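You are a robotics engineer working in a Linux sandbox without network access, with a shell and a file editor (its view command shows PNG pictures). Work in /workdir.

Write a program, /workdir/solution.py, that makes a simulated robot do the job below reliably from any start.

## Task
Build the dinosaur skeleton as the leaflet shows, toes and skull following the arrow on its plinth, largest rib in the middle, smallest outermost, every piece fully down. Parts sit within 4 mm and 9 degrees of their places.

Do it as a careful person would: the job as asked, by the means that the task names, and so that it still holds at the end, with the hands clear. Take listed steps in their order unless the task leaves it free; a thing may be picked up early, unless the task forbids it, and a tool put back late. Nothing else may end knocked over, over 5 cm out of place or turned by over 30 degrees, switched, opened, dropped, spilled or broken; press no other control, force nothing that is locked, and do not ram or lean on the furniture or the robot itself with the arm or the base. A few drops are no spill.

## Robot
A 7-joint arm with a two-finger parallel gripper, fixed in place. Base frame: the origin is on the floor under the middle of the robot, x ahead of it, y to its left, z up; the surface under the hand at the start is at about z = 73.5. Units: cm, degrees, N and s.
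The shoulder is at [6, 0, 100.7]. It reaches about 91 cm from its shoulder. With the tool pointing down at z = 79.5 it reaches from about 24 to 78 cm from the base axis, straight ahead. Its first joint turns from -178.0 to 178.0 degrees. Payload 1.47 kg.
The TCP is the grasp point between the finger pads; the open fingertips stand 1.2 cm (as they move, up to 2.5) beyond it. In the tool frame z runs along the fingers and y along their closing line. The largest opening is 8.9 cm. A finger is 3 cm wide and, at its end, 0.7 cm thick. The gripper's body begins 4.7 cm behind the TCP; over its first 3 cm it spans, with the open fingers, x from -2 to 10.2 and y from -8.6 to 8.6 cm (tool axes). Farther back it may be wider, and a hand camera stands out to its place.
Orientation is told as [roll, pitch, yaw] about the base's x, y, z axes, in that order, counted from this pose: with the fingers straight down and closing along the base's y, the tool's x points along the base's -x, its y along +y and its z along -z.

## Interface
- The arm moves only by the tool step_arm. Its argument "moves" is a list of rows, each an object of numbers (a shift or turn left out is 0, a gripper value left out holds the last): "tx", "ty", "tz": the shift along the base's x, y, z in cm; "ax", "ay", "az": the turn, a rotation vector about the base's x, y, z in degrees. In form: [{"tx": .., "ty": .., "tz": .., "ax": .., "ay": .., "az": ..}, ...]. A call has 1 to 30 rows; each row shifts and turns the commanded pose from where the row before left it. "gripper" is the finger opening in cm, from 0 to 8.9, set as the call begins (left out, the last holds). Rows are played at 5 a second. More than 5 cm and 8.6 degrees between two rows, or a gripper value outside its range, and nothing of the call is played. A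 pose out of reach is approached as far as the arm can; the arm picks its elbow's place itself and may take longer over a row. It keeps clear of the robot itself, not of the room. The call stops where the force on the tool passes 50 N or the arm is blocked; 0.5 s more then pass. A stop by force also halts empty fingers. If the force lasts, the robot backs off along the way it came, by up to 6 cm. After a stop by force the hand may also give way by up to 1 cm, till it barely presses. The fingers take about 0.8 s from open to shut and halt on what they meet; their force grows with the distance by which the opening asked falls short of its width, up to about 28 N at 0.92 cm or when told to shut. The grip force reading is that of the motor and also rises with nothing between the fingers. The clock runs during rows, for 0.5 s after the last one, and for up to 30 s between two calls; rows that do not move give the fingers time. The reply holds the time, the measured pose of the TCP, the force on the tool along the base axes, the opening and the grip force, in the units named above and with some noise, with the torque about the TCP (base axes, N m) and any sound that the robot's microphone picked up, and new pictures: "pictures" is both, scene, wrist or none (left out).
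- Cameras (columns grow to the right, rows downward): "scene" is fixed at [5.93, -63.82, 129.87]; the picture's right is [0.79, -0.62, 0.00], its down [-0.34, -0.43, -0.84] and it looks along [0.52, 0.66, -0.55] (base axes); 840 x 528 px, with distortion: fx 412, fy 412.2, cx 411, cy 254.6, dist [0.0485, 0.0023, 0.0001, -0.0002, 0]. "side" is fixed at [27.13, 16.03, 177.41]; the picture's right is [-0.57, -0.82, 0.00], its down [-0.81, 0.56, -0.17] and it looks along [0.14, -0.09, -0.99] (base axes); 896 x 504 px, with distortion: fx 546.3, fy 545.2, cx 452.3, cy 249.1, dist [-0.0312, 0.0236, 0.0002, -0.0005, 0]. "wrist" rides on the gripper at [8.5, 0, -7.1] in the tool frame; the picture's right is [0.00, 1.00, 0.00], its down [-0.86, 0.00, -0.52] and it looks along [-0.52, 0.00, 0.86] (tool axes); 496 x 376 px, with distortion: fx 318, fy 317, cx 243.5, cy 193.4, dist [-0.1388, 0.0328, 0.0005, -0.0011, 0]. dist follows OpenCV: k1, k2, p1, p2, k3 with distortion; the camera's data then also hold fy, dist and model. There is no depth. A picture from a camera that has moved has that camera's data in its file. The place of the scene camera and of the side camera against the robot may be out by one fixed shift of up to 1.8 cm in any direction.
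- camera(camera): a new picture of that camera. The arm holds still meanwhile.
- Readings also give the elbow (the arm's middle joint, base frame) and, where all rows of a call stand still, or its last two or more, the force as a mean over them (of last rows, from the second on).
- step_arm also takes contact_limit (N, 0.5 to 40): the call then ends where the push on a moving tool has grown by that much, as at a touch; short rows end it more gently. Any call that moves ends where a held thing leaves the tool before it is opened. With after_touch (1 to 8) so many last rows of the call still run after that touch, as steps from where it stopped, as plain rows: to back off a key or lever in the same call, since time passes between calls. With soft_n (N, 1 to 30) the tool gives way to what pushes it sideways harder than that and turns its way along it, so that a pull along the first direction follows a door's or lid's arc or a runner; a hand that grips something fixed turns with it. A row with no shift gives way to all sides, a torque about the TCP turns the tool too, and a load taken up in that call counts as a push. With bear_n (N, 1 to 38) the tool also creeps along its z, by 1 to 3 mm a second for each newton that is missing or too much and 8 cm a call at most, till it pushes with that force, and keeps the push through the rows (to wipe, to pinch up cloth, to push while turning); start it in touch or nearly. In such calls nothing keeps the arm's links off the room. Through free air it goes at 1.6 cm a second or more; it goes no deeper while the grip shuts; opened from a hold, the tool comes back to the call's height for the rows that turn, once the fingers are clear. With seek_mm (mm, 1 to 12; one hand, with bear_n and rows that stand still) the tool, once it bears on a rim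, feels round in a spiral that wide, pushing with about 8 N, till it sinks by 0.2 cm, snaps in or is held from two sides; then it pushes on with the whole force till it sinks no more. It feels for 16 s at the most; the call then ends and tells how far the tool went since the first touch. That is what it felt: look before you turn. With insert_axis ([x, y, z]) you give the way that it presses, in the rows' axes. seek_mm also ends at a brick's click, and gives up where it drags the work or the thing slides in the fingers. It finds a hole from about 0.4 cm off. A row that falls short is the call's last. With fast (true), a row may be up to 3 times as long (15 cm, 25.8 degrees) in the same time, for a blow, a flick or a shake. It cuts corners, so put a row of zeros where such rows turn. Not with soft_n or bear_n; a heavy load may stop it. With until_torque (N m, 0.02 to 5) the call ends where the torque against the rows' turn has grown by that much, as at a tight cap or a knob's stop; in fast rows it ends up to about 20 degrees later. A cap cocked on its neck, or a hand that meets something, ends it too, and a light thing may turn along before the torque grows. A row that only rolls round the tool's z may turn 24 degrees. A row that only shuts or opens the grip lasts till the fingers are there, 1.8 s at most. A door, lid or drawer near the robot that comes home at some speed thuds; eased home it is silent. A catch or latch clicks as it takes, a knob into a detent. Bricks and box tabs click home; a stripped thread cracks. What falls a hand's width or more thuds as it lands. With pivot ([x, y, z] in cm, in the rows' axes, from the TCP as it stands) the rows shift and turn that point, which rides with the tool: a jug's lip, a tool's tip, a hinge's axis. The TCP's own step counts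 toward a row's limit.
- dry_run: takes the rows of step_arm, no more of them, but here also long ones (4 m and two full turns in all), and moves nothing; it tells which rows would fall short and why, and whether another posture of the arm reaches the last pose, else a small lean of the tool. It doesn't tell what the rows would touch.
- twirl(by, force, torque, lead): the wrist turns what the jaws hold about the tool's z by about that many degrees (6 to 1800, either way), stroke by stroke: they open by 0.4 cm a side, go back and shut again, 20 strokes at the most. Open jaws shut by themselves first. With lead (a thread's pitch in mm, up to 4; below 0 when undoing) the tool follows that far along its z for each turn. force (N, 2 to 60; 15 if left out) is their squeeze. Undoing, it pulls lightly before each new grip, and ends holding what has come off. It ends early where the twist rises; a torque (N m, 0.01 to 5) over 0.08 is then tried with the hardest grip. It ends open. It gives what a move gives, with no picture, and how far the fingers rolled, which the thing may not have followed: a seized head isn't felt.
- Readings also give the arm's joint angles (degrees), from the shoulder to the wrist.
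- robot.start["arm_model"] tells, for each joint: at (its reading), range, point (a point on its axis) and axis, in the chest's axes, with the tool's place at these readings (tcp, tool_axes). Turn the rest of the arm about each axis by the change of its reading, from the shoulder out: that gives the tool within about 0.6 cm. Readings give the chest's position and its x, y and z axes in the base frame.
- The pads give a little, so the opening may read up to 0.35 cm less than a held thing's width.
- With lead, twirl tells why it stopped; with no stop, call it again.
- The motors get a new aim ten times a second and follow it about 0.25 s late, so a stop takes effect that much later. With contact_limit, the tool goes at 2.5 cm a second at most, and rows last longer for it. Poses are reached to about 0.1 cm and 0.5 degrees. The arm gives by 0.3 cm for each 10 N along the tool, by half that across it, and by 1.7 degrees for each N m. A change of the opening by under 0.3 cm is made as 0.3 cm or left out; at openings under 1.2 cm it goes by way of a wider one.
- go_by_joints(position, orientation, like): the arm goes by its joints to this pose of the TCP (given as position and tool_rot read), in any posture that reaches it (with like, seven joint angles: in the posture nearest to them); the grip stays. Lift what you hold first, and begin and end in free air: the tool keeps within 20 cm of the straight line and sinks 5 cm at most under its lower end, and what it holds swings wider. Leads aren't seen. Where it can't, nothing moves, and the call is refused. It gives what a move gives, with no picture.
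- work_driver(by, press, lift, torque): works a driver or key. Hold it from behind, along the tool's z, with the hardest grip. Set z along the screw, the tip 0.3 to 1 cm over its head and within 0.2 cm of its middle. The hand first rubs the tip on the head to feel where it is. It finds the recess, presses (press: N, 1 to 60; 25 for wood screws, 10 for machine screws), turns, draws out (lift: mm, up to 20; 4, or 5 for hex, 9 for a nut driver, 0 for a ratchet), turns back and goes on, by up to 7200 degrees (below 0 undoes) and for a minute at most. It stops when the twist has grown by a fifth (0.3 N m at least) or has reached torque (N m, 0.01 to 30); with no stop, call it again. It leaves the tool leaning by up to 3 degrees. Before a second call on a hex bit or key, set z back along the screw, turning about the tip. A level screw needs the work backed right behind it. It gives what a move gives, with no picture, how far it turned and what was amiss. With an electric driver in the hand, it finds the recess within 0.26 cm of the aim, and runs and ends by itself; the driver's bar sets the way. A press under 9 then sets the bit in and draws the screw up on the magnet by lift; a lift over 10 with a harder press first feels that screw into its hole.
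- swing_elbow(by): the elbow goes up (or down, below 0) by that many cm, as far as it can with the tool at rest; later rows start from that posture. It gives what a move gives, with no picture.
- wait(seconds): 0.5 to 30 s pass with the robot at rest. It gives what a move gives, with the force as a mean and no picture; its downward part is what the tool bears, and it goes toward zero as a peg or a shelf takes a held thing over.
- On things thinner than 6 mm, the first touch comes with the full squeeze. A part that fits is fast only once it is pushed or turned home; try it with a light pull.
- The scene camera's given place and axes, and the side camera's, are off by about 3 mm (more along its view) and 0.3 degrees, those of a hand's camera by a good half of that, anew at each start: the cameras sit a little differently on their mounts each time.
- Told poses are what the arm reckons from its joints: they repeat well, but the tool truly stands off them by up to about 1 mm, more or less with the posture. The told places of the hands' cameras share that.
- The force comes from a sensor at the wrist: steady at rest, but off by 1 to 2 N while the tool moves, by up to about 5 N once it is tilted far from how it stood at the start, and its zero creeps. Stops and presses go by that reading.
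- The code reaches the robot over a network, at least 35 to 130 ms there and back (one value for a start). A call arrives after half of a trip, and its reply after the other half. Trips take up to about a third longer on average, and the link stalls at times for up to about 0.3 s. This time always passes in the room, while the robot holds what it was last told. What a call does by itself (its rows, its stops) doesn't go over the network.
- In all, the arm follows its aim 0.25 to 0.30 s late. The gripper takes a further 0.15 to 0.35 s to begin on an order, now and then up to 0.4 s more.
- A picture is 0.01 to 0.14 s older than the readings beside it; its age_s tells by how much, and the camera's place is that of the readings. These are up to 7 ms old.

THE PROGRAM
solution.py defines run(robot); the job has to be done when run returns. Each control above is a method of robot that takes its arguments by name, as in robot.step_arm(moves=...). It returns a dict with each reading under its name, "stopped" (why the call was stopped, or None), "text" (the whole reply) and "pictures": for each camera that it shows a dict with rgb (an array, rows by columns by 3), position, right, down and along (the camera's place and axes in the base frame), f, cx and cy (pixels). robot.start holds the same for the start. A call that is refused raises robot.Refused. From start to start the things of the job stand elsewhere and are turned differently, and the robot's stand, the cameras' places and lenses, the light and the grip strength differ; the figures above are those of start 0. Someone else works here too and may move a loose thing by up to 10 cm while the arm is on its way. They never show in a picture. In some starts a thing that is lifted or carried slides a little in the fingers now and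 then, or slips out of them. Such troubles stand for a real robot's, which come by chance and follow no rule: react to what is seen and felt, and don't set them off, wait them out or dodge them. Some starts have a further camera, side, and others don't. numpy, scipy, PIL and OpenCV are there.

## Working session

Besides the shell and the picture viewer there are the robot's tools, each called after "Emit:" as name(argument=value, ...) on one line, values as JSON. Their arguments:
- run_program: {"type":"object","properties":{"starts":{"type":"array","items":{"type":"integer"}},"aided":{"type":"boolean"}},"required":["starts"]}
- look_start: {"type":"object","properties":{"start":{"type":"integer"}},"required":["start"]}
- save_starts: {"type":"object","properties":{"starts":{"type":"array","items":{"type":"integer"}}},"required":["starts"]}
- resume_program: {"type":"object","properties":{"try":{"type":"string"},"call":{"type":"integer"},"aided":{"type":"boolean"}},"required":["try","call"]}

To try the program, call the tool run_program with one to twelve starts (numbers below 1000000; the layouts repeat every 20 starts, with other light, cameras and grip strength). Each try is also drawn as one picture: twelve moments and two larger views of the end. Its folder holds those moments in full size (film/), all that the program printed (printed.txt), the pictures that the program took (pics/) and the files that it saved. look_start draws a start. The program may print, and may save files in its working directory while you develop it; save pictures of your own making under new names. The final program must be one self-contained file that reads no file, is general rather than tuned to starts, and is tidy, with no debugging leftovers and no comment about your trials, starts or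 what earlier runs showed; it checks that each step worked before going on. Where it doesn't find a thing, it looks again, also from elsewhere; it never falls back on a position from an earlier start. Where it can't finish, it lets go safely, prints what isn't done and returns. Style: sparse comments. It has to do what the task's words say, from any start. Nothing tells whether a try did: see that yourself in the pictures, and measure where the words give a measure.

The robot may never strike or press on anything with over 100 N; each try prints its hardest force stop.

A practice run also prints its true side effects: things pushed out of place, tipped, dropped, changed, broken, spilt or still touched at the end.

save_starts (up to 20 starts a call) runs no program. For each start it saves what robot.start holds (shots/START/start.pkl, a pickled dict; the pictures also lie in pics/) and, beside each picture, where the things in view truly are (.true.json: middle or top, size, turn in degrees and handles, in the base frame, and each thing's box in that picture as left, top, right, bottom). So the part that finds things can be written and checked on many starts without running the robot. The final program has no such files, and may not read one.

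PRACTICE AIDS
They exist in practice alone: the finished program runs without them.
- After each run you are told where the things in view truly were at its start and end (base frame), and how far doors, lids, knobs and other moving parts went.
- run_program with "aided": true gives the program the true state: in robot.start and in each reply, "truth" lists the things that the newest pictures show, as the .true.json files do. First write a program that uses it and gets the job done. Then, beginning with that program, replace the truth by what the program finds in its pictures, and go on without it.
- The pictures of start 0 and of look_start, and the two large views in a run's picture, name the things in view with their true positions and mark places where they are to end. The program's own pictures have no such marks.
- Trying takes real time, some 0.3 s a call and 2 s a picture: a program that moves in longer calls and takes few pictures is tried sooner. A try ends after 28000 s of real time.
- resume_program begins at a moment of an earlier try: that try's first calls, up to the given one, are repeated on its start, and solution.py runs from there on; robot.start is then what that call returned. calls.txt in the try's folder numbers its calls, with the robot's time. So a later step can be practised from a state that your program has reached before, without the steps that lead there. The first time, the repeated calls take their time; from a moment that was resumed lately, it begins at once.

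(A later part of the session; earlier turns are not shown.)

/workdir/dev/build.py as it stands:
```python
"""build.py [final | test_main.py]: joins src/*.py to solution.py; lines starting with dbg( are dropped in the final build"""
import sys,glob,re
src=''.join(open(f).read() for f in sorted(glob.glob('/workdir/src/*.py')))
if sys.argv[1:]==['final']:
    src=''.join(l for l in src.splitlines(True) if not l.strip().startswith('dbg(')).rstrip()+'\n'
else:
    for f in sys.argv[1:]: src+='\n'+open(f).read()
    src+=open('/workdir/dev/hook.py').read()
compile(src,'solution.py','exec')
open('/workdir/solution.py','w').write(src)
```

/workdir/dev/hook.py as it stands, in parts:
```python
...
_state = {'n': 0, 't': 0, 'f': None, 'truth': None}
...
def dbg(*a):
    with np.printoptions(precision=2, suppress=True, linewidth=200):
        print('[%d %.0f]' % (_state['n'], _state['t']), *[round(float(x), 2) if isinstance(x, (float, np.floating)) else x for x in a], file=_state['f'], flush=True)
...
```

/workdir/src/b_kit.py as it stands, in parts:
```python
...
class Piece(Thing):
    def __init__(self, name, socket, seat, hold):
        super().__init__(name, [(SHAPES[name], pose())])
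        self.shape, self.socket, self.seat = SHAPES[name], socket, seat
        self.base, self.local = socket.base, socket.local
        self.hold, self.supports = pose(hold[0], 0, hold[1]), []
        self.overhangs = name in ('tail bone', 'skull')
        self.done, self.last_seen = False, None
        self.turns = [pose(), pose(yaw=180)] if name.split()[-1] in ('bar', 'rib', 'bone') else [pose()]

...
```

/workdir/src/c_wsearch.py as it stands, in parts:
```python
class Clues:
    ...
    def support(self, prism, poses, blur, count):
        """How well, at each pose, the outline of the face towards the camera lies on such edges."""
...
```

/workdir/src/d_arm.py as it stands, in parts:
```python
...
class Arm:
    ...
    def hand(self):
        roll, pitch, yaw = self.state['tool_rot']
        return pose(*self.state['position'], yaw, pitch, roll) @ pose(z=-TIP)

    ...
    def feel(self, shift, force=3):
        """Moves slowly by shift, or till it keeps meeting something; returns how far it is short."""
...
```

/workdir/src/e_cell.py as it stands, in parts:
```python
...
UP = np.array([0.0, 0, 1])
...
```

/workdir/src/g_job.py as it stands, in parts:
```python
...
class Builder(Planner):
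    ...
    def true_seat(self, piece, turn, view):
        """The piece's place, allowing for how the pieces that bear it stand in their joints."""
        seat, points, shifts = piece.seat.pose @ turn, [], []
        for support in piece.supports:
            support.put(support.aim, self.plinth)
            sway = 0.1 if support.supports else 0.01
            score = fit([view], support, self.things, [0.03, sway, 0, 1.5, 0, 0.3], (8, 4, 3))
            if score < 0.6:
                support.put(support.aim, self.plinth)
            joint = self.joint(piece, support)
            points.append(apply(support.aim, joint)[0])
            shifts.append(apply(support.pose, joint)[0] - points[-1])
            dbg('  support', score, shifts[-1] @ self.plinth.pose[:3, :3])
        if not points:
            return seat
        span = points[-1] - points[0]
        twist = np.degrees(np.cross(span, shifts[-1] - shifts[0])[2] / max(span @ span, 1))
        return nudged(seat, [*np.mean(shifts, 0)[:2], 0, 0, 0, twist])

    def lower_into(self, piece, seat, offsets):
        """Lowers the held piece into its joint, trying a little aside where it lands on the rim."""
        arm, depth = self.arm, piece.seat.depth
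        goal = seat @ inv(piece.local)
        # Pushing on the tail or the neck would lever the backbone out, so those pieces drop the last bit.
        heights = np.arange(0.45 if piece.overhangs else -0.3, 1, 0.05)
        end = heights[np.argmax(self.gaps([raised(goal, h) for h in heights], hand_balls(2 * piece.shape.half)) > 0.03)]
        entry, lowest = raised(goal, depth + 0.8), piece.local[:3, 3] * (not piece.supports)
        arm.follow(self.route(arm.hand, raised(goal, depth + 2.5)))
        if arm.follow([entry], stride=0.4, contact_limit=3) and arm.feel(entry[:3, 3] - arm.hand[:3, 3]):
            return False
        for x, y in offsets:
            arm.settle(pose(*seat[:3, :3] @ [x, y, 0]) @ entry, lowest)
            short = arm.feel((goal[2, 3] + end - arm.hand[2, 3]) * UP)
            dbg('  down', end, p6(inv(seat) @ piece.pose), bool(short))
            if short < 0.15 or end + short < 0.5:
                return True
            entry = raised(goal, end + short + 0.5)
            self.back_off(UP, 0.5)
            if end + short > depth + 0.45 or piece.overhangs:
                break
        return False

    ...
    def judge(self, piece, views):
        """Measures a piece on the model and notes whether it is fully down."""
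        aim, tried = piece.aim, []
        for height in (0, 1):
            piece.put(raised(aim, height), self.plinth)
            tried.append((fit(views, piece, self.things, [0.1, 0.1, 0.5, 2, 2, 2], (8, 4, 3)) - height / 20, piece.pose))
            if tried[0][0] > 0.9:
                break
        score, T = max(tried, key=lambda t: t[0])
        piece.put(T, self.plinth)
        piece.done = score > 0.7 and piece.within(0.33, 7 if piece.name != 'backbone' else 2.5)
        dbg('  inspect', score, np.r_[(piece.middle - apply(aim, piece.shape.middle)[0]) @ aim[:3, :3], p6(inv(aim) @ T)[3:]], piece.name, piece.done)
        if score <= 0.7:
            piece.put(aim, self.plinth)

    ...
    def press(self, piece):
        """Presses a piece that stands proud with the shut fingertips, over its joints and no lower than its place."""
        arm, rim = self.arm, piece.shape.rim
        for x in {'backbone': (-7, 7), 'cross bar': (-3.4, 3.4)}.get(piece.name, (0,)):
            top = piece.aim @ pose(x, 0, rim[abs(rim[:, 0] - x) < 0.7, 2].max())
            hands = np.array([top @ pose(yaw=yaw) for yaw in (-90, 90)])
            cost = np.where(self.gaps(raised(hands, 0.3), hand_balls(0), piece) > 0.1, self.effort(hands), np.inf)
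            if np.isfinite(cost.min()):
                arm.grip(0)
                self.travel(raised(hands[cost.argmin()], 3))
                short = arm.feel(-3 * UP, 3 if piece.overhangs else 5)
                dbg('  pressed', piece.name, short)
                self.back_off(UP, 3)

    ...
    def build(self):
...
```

View /tmp/p.png

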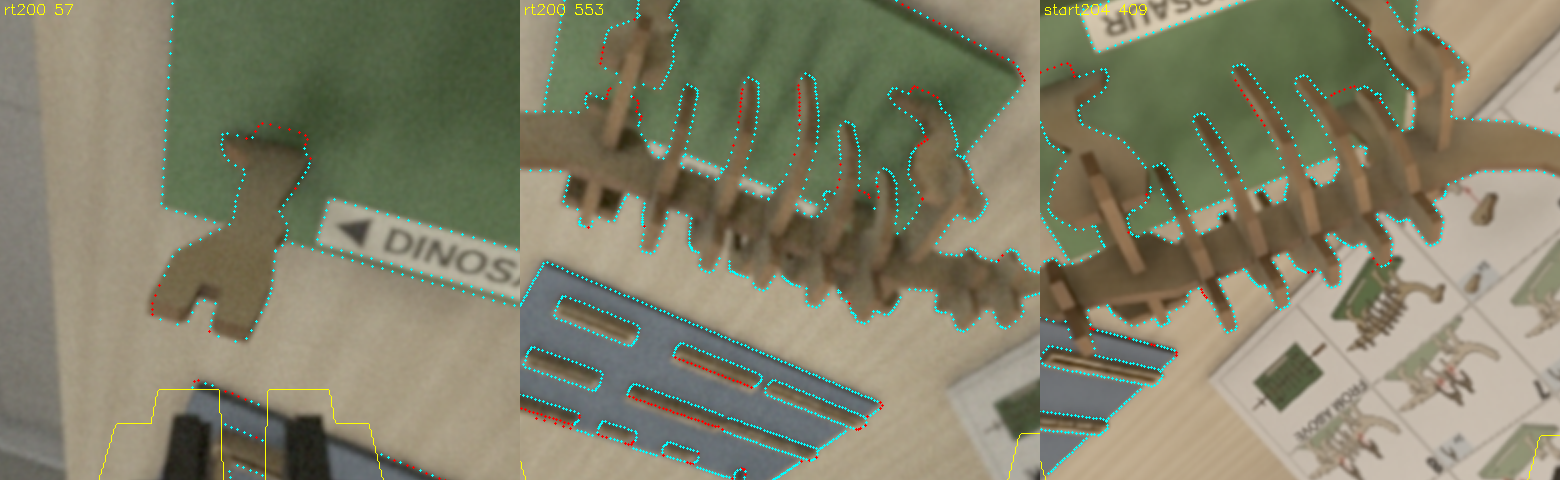

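```bash
cd /workdir && python3 - <<'E'
def sub(p,*prs):
    s=open(p).read()
    for a,b in zip(prs[::2],prs[1::2]):
        assert s.count(a)==1,(a,s.count(a)); s=s.replace(a,b)
    open(p,'w').write(s)
open('dev/ed.py','w').write('''def sub(p,*prs):
    p='/workdir/src/'+p if '/' not in p else p
    s=open(p).read()
    for a,b in zip(prs[::2],prs[1::2]):
        assert s.count(a)==1,(a,s.count(a)); s=s.replace(a,b)
    open(p,'w').write(s)
''')
sub('src/g_job.py',"score > 0.7 and piece.within","score > 0.55 and piece.within","if score <= 0.7:","if score <= 0.55:",
"short = arm.feel((goal[2, 3] + end - arm.hand[2, 3]) * UP)","short = arm.feel((goal[2, 3] + end - arm.hand[2, 3]) * UP, piece.push)",
"short = arm.feel(-3 * UP, 3 if piece.overhangs else 5)","short = arm.feel(-3 * UP, piece.push)",
"""            if score < 0.6:
                support.put""","""            if score < 0.5:
                support.put""")
sub('src/b_kit.py',"""        self.done, self.last_seen""","""        self.push = 3 if self.overhangs else 10 if name.endswith('leg') else 5
        self.done, self.last_seen""")
E
cat > dev/t_inj.py <<'E'

# test: lets go of chosen pieces somewhere on the way
DROPS = eval(open('/workdir/dev/drops.txt').read()) if False else DROPS_
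def _inject(f, name, k):
    b = _state.get('b')
    if 'rng' not in _state:
        _state['rng'] = np.random.default_rng(int(abs(b.arm.state['pictures']['wrist']['rgb'].sum())) + SEED_)
        _state['todo'] = set(_state['rng'].choice(DROPS[0], DROPS[1], replace=False).tolist())
        dbg('TODO', _state['todo'])
    p = b.held
    if name == 'step_arm' and p and b.arm.holding and b.pieces.index(p) in _state['todo'] and len(k['moves']) > 9 and 'contact_limit' not in k:
        _state['todo'].discard(b.pieces.index(p))
        n = int(_state['rng'].integers(5, len(k['moves']) + 1))
        r = f(moves=k['moves'][:n])
        if r['stopped']: return r
        f(moves=[{'tx': 0.0}] * 3, gripper=r['grip_width'] + 0.5)
        r = f(moves=[{'tx': 0.0}] * 4, gripper=0.0)
        dbg('INJECTED', n, len(k['moves']), r['position'], r['grip_width'])
        return r
    return f(**k)
_run0 = run
def run(robot):
    _state['inject'] = _inject
    _run0(robot)
E
cat > dev/inj.sh <<'E'
#!/bin/bash
# inj.sh "range(15)" 3 SEED
echo "DROPS_ = (list($1), $2); SEED_ = ${3:-0}" > /tmp/drops.py; python3 /workdir/dev/build.py /tmp/drops.py /workdir/dev/t_inj.py
E
chmod +x dev/inj.sh; sed -i 's/^DROPS = .*/DROPS = DROPS_/' dev/t_inj.py; dev/inj.sh "[0,1,2,3,4,5,7,8,9,10,11,12,13,14]" 3
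```

```text
(no output)
```

Emit:
run_program(starts=[203,208,209,210,211,212], aided=true)

```text
start 203: the program ran to its end; ended at 1117 s after 546 calls; force stops 0; side effects: none; picture: runs/020_start203/film.png
truly, at the start (base frame, cm): dinosaur plinth middle [45.5, 7.1, 74.5], turned -37.0 degrees; thin leg middle [32.9, 30.9, 78.8], turned -98.0 degrees; thin leg middle [39.9, 30.0, 78.8], turned -98.0 degrees; thick leg middle [46.8, 28.9, 78.8], turned -98.0 degrees; thick leg middle [53.7, 27.9, 78.8], turned -98.0 degrees; cross bar middle [53.5, -20.1, 75.6], turned -92.0 degrees; cross bar middle [53.2, -27.1, 75.6], turned -92.0 degrees; backbone middle [44.3, 37.7, 81.2], turned 172.0 degrees; small rib middle [33.7, -19.4, 77.6], turned -92.0 degrees; medium rib middle [33.2, -33.4, 78.1], turned -92.0 degrees; large rib middle [43.4, -26.8, 78.7], turned -92.0 degrees; medium rib middle [43.7, -19.8, 78.1], turned -92.0 degrees; small rib middle [33.4, -26.4, 77.6], turned -92.0 degrees; tail bone middle [40.7, -33.6, 76.1], turned -92.0 degrees; tail bone middle [47.2, -33.9, 76.1], turned -92.0 degrees; skull middle [54.2, -33.5, 77.0], turned -92.0 degrees
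truly, at the end (base frame, cm): dinosaur plinth middle [45.5, 7.1, 74.5], turned -37.0 degrees; thin leg middle [37.7, 8.7, 78.8], turned -37.0 degrees; thin leg middle [41.7, 14.1, 78.8], turned -37.0 degrees; thick leg middle [49.0, 0.2, 78.8], turned -37.0 degrees; thick leg middle [53.1, 5.7, 78.8], turned -37.0 degrees; cross bar middle [39.8, 11.3, 82.6], turned -37.0 degrees; cross bar middle [51.1, 2.9, 82.6], turned -37.0 degrees; backbone middle [46.6, 6.2, 86.4], turned -37.0 degrees; small rib middle [41.8, 9.8, 84.2], turned -37.0 degrees; medium rib middle [47.3, 5.7, 83.6], turned -37.0 degrees; large rib middle [45.4, 7.1, 83.1], turned -36.0 degrees; medium rib middle [43.6, 8.5, 83.6], turned -36.0 degrees; small rib middle [49.1, 4.4, 84.2], turned -37.0 degrees; tail bone middle [55.7, -0.5, 83.0], turned -36.0 degrees; tail bone middle [53.5, 1.1, 84.2], turned -37.0 degrees; skull middle [33.7, 15.9, 92.7], turned -36.0 degrees
solution.py:1415: UserWarning: Gimbal lock detected. Setting third angle to zero since it is not possible to uniquely determine all angles.
  grip, turn, place = self.choose(piece)
The skeleton is complete.

start 208: the program ran to its end; ended at 988 s after 497 calls; force stops 0; side effects: none; picture: runs/020_start208/film.png
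truly, at the start (base frame, cm): dinosaur plinth middle [32.4, 35.8, 74.5], turned -10.0 degrees; thin leg middle [8.3, 48.5, 78.8], turned -44.0 degrees; thin leg middle [13.1, 53.5, 78.8], turned -44.0 degrees; thick leg middle [18.1, 58.5, 78.8], turned -44.0 degrees; thick leg middle [22.9, 63.5, 78.8], turned -44.0 degrees; cross bar middle [55.8, 26.7, 75.6], turned -50.0 degrees; cross bar middle [60.3, 21.3, 75.6], turned -50.0 degrees; backbone middle [9.4, 61.6, 81.2], turned -134.0 degrees; small rib middle [40.6, 14.1, 77.6], turned -50.0 degrees; medium rib middle [49.5, 3.3, 78.1], turned -50.0 degrees; large rib middle [52.8, 15.0, 78.7], turned -50.0 degrees; medium rib middle [48.3, 20.4, 78.1], turned -50.0 degrees; small rib middle [45.1, 8.7, 77.6], turned -50.0 degrees; tail bone middle [55.3, 8.1, 76.1], turned -50.0 degrees; tail bone middle [60.3, 12.2, 76.1], turned -50.0 degrees; skull middle [65.3, 17.2, 77.0], turned -50.0 degrees
truly, at the end (base frame, cm): dinosaur plinth middle [32.4, 35.8, 74.5], turned -10.0 degrees; thin leg middle [24.7, 33.8, 78.8], turned -10.0 degrees; thin leg middle [26.0, 40.5, 78.8], turned -10.0 degrees; thick leg middle [38.6, 31.2, 78.8], turned -11.0 degrees; thick leg middle [39.9, 37.9, 78.8], turned -11.0 degrees; cross bar middle [25.5, 37.1, 82.6], turned -10.0 degrees; cross bar middle [39.3, 34.6, 82.6], turned 169.0 degrees; backbone middle [33.8, 35.6, 86.4], turned -11.0 degrees; small rib middle [27.9, 36.7, 84.2], turned -10.0 degrees; medium rib middle [34.6, 35.4, 83.6], turned -11.0 degrees; large rib middle [32.4, 35.9, 83.1], turned -11.0 degrees; medium rib middle [30.1, 36.3, 83.6], turned -10.0 degrees; small rib middle [36.9, 35.0, 84.2], turned -11.0 degrees; tail bone middle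 [45.0, 33.5, 83.0], turned -10.0 degrees; tail bone middle [42.2, 34.0, 84.2], turned -11.0 degrees; skull middle [18.0, 38.5, 92.7], turned -11.0 degrees
The skeleton is complete.

start 209: the program ran to its end; ended at 2379 s after 1080 calls; force stops 0; side effects: none; picture: runs/020_start209/film.png
truly, at the start (base frame, cm): dinosaur plinth middle [37.5, 4.3, 74.5], turned -122.0 degrees; thin leg middle [32.9, 24.0, 78.8], turned -84.0 degrees; thin leg middle [39.9, 24.8, 78.8], turned -84.0 degrees; thick leg middle [46.8, 25.4, 78.8], turned -84.0 degrees; thick leg middle [53.8, 26.2, 78.8], turned -84.0 degrees; cross bar middle [52.9, -25.0, 75.6], turned -92.0 degrees; cross bar middle [52.6, -32.0, 75.6], turned -92.0 degrees; backbone middle [42.2, 33.4, 81.2], turned -174.0 degrees; small rib middle [33.1, -24.2, 77.6], turned -92.0 degrees; medium rib middle [32.5, -38.2, 78.1], turned -92.0 degrees; large rib middle [42.8, -31.6, 78.7], turned -92.0 degrees; medium rib middle [43.1, -24.6, 78.1], turned -92.0 degrees; small rib middle [32.8, -31.2, 77.6], turned -92.0 degrees; tail bone middle [40.0, -38.5, 76.1], turned -92.0 degrees; tail bone middle [46.5, -38.8, 76.1], turned -92.0 degrees; skull middle [53.5, -38.4, 77.0], turned -92.0 degrees
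truly, at the end (base frame, cm): dinosaur plinth middle [36.4, 4.9, 74.5], turned -116.0 degrees; thin leg middle [36.6, 12.8, 78.8], turned -116.0 degrees; thin leg middle [42.7, 9.8, 78.8], turned -116.0 degrees; thick leg middle [30.4, 0.1, 78.8], turned -116.0 degrees; thick leg middle [36.5, -2.9, 78.8], turned -116.0 degrees; cross bar middle [39.5, 11.2, 82.6], turned -116.0 degrees; cross bar middle [33.4, -1.4, 82.6], turned -116.0 degrees; backbone middle [35.8, 3.5, 86.4], turned -116.0 degrees; small rib middle [38.5, 9.0, 84.2], turned -116.0 degrees; medium rib middle [35.5, 2.8, 83.6], turned -117.0 degrees; large rib middle [36.5, 4.9, 83.1], turned -117.0 degrees; medium rib middle [37.5, 6.9, 83.6], turned -116.0 degrees; small rib middle [34.4, 0.7, 84.2], turned -116.0 degrees; tail bone middle [30.9, -6.6, 83.0], turned -117.0 degrees; tail bone middle [32.1, -4.1, 84.2], turned -116.0 degrees; skull middle [42.9, 18.0, 92.7], turned -116.0 degrees
solution.py:1415: UserWarning: Gimbal lock detected. Setting third angle to zero since it is not possible to uniquely determine all angles.
  grip, turn, place = self.choose(piece)
The skeleton is complete.

start 210: the program ran to its end; ended at 1083 s after 524 calls; force stops 0; side effects: none; picture: runs/020_start210/film.png
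truly, at the start (base frame, cm): dinosaur plinth middle [39.4, 38.0, 74.5], turned 95.0 degrees; thin leg middle [17.8, 44.9, 78.8], turned -41.0 degrees; thin leg middle [22.4, 50.1, 78.8], turned -41.0 degrees; thick leg middle [27.1, 55.3, 78.8], turned -41.0 degrees; thick leg middle [31.8, 60.5, 78.8], turned -41.0 degrees; cross bar middle [63.8, 25.2, 75.6], turned -44.0 degrees; cross bar middle [68.9, 20.3, 75.6], turned -44.0 degrees; backbone middle [18.3, 58.1, 81.2], turned -131.0 degrees; small rib middle [50.1, 10.9, 77.6], turned -44.0 degrees; medium rib middle [60.2, 1.2, 78.1], turned -44.0 degrees; large rib middle [62.1, 13.3, 78.7], turned -44.0 degrees; medium rib middle [57.1, 18.1, 78.1], turned -44.0 degrees; small rib middle [55.2, 6.0, 77.6], turned -44.0 degrees; tail bone middle [65.4, 6.6, 76.1], turned -44.0 degrees; tail bone middle [69.9, 11.3, 76.1], turned -44.0 degrees; skull middle [74.3, 16.8, 77.0], turned -44.0 degrees
truly, at the end (base frame, cm): dinosaur plinth middle [39.4, 38.0, 74.5], turned 95.0 degrees; thin leg middle [43.4, 31.2, 78.8], turned 95.0 degrees; thin leg middle [36.6, 30.6, 78.8], turned 95.0 degrees; thick leg middle [42.2, 45.3, 78.8], turned 95.0 degrees; thick leg middle [35.4, 44.7, 78.8], turned 95.0 degrees; cross bar middle [40.0, 31.0, 82.6], turned 95.0 degrees; cross bar middle [38.8, 45.0, 82.6], turned -85.0 degrees; backbone middle [39.2, 39.5, 86.4], turned 95.0 degrees; small rib middle [39.8, 33.4, 84.2], turned -85.0 degrees; medium rib middle [39.2, 40.3, 83.6], turned -85.0 degrees; large rib middle [39.4, 38.0, 83.1], turned -86.0 degrees; medium rib middle [39.6, 35.7, 83.6], turned -86.0 degrees; small rib middle [39.0, 42.6, 84.2], turned -85.0 degrees; tail bone middle [38.3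, 50.8, 83.0], turned -86.0 degrees; tail bone middle [38.5, 47.9, 84.2], turned -85.0 degrees; skull middle [40.6, 23.4, 92.7], turned 95.0 degrees
The skeleton is complete.

start 211: the program ran to its end; ended at 298 s after 155 calls; force stops 0; side effects: none; picture: runs/020_start211/film.png
truly, at the start (base frame, cm): dinosaur plinth middle [32.4, -7.4, 74.5], turned 136.0 degrees; thin leg middle [30.4, 15.1, 78.8], turned -91.0 degrees; thin leg middle [37.4, 15.0, 78.8], turned -91.0 degrees; thick leg middle [44.4, 14.8, 78.8], turned -91.0 degrees; thick leg middle [51.4, 14.7, 78.8], turned -91.0 degrees; cross bar middle [49.8, -34.0, 75.6], turned -90.0 degrees; cross bar middle [49.8, -41.0, 75.6], turned -90.0 degrees; backbone middle [40.8, 23.3, 81.2], turned 179.0 degrees; small rib middle [30.0, -34.0, 77.6], turned -90.0 degrees; medium rib middle [30.0, -48.0, 78.1], turned -90.0 degrees; large rib middle [40.0, -41.0, 78.7], turned -90.0 degrees; medium rib middle [40.0, -34.0, 78.1], turned -90.0 degrees; small rib middle [30.0, -41.0, 77.6], turned -90.0 degrees; tail bone middle [37.5, -48.0, 76.1], turned -90.0 degrees; tail bone middle [44.0, -48.0, 76.1], turned -90.0 degrees; skull middle [51.0, -47.3, 77.0], turned -90.0 degrees
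truly, at the end (base frame, cm): dinosaur plinth middle [32.4, -7.4, 74.5], turned 136.0 degrees; thin leg middle [39.9, -10.0, 78.8], turned 136.0 degrees; thin leg middle [35.2, -14.8, 78.8], turned 136.0 degrees; thick leg middle [29.8, -0.1, 78.8], turned 136.0 degrees; thick leg middle [35.6, 7.6, 74.2], turned -179.0 degrees; cross bar middle [49.8, -34.0, 75.6], turned -90.0 degrees; cross bar middle [49.8, -41.0, 75.6], turned -90.0 degrees; backbone middle [40.8, 23.3, 81.2], turned 179.0 degrees; small rib middle [30.0, -34.0, 77.6], turned -90.0 degrees; medium rib middle [30.0, -48.0, 78.1], turned -90.0 degrees; large rib middle [40.0, -41.0, 78.7], turned -90.0 degrees; medium rib middle [40.0, -34.0, 78.1], turned -90.0 degrees; small rib middle [30.0, -41.0, 77.6], turned -90.0 degrees; tail bone middle [37.5, -48.0, 76.1], turned -90.0 degrees; tail bone middle [44.0, -48.0, 76.1], turned -90.0 degrees; skull middle [51.0, -47.3, 77.0], turned -90.0 degrees
grip, turn, place = self.choose(piece)
                        ~~~~~~~~~~~^^^^^^^
  File "solution.py", line 1175, in choose
    return grip, None, self.parking(piece, grip)
                       ~~~~~~~~~~~~^^^^^^^^^^^^^
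  File "solution.py", line 1193, in parking
    spare = sample(space, apply(places, piece.shape.rim)[..., :2] + Plan.HALF).min(1)
            ~~~~~~^^^^^^^^^^^^^^^^^^^^^^^^^^^^^^^^^^^^^^^^^^^^^^^^^^^^^^^^^^^^
  File "solution.py", line 317, in sample
    grid = np.float32(pixels).reshape(len(pixels), -1, 2)
ValueError: cannot reshape array of size 0 into shape (0,newaxis,2)

start 212: the program ran to its end; ended at 2552 s after 1193 calls; force stops 0; side effects: none; picture: runs/020_start212/film.png
truly, at the start (base frame, cm): dinosaur plinth middle [30.0, 34.9, 74.5], turned -127.0 degrees; thin leg middle [5.8, 46.8, 78.8], turned -42.0 degrees; thin leg middle [10.4, 52.1, 78.8], turned -42.0 degrees; thick leg middle [15.2, 57.2, 78.8], turned -42.0 degrees; thick leg middle [19.9, 62.4, 78.8], turned -42.0 degrees; cross bar middle [53.7, 28.1, 75.6], turned -42.0 degrees; cross bar middle [58.9, 23.4, 75.6], turned -42.0 degrees; backbone middle [6.5, 60.1, 81.2], turned -132.0 degrees; small rib middle [40.5, 13.4, 77.6], turned -42.0 degrees; medium rib middle [50.9, 4.0, 78.1], turned -42.0 degrees; large rib middle [52.4, 16.1, 78.7], turned -42.0 degrees; medium rib middle [47.2, 20.8, 78.1], turned -42.0 degrees; small rib middle [45.7, 8.7, 77.6], turned -42.0 degrees; tail bone middle [55.9, 9.6, 76.1], turned -42.0 degrees; tail bone middle [60.3, 14.4, 76.1], turned -42.0 degrees; skull middle [64.5, 20.0, 77.0], turned -42.0 degrees
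truly, at the end (base frame, cm): dinosaur plinth middle [30.0, 34.9, 74.5], turned -127.0 degrees; thin leg middle [31.6, 42.7, 78.8], turned -127.0 degrees; thin leg middle [37.0, 38.6, 78.8], turned -127.0 degrees; thick leg middle [23.1, 31.3, 78.8], turned -127.0 degrees; thick leg middle [28.6, 27.2, 78.8], turned -127.0 degrees; cross bar middle [34.2, 40.4, 82.6], turned 53.0 degrees; cross bar middle [25.8, 29.2, 82.6], turned 53.0 degrees; backbone middle [29.1, 33.6, 86.4], turned -127.0 degrees; small rib middle [32.8, 38.5, 84.2], turned 53.0 degrees; medium rib middle [28.6, 33.0, 83.6], turned 53.0 degrees; large rib middle [30.0, 34.8, 83.1], turned 53.0 degrees; medium rib middle [31.4, 36.7, 83.6], turned 53.0 degrees; small rib middle [27.3, 31.1, 84.2], turned 53.0 degrees; tail bone middle [22.4, 24.6, 83.0], turned 53.0 degrees; tail bone middle [24.0, 26.8, 84.2], turned 53.0 degrees; skull middle [37.7, 62.0, 74.2], turned 144.0 degrees
Not in place: skull
```

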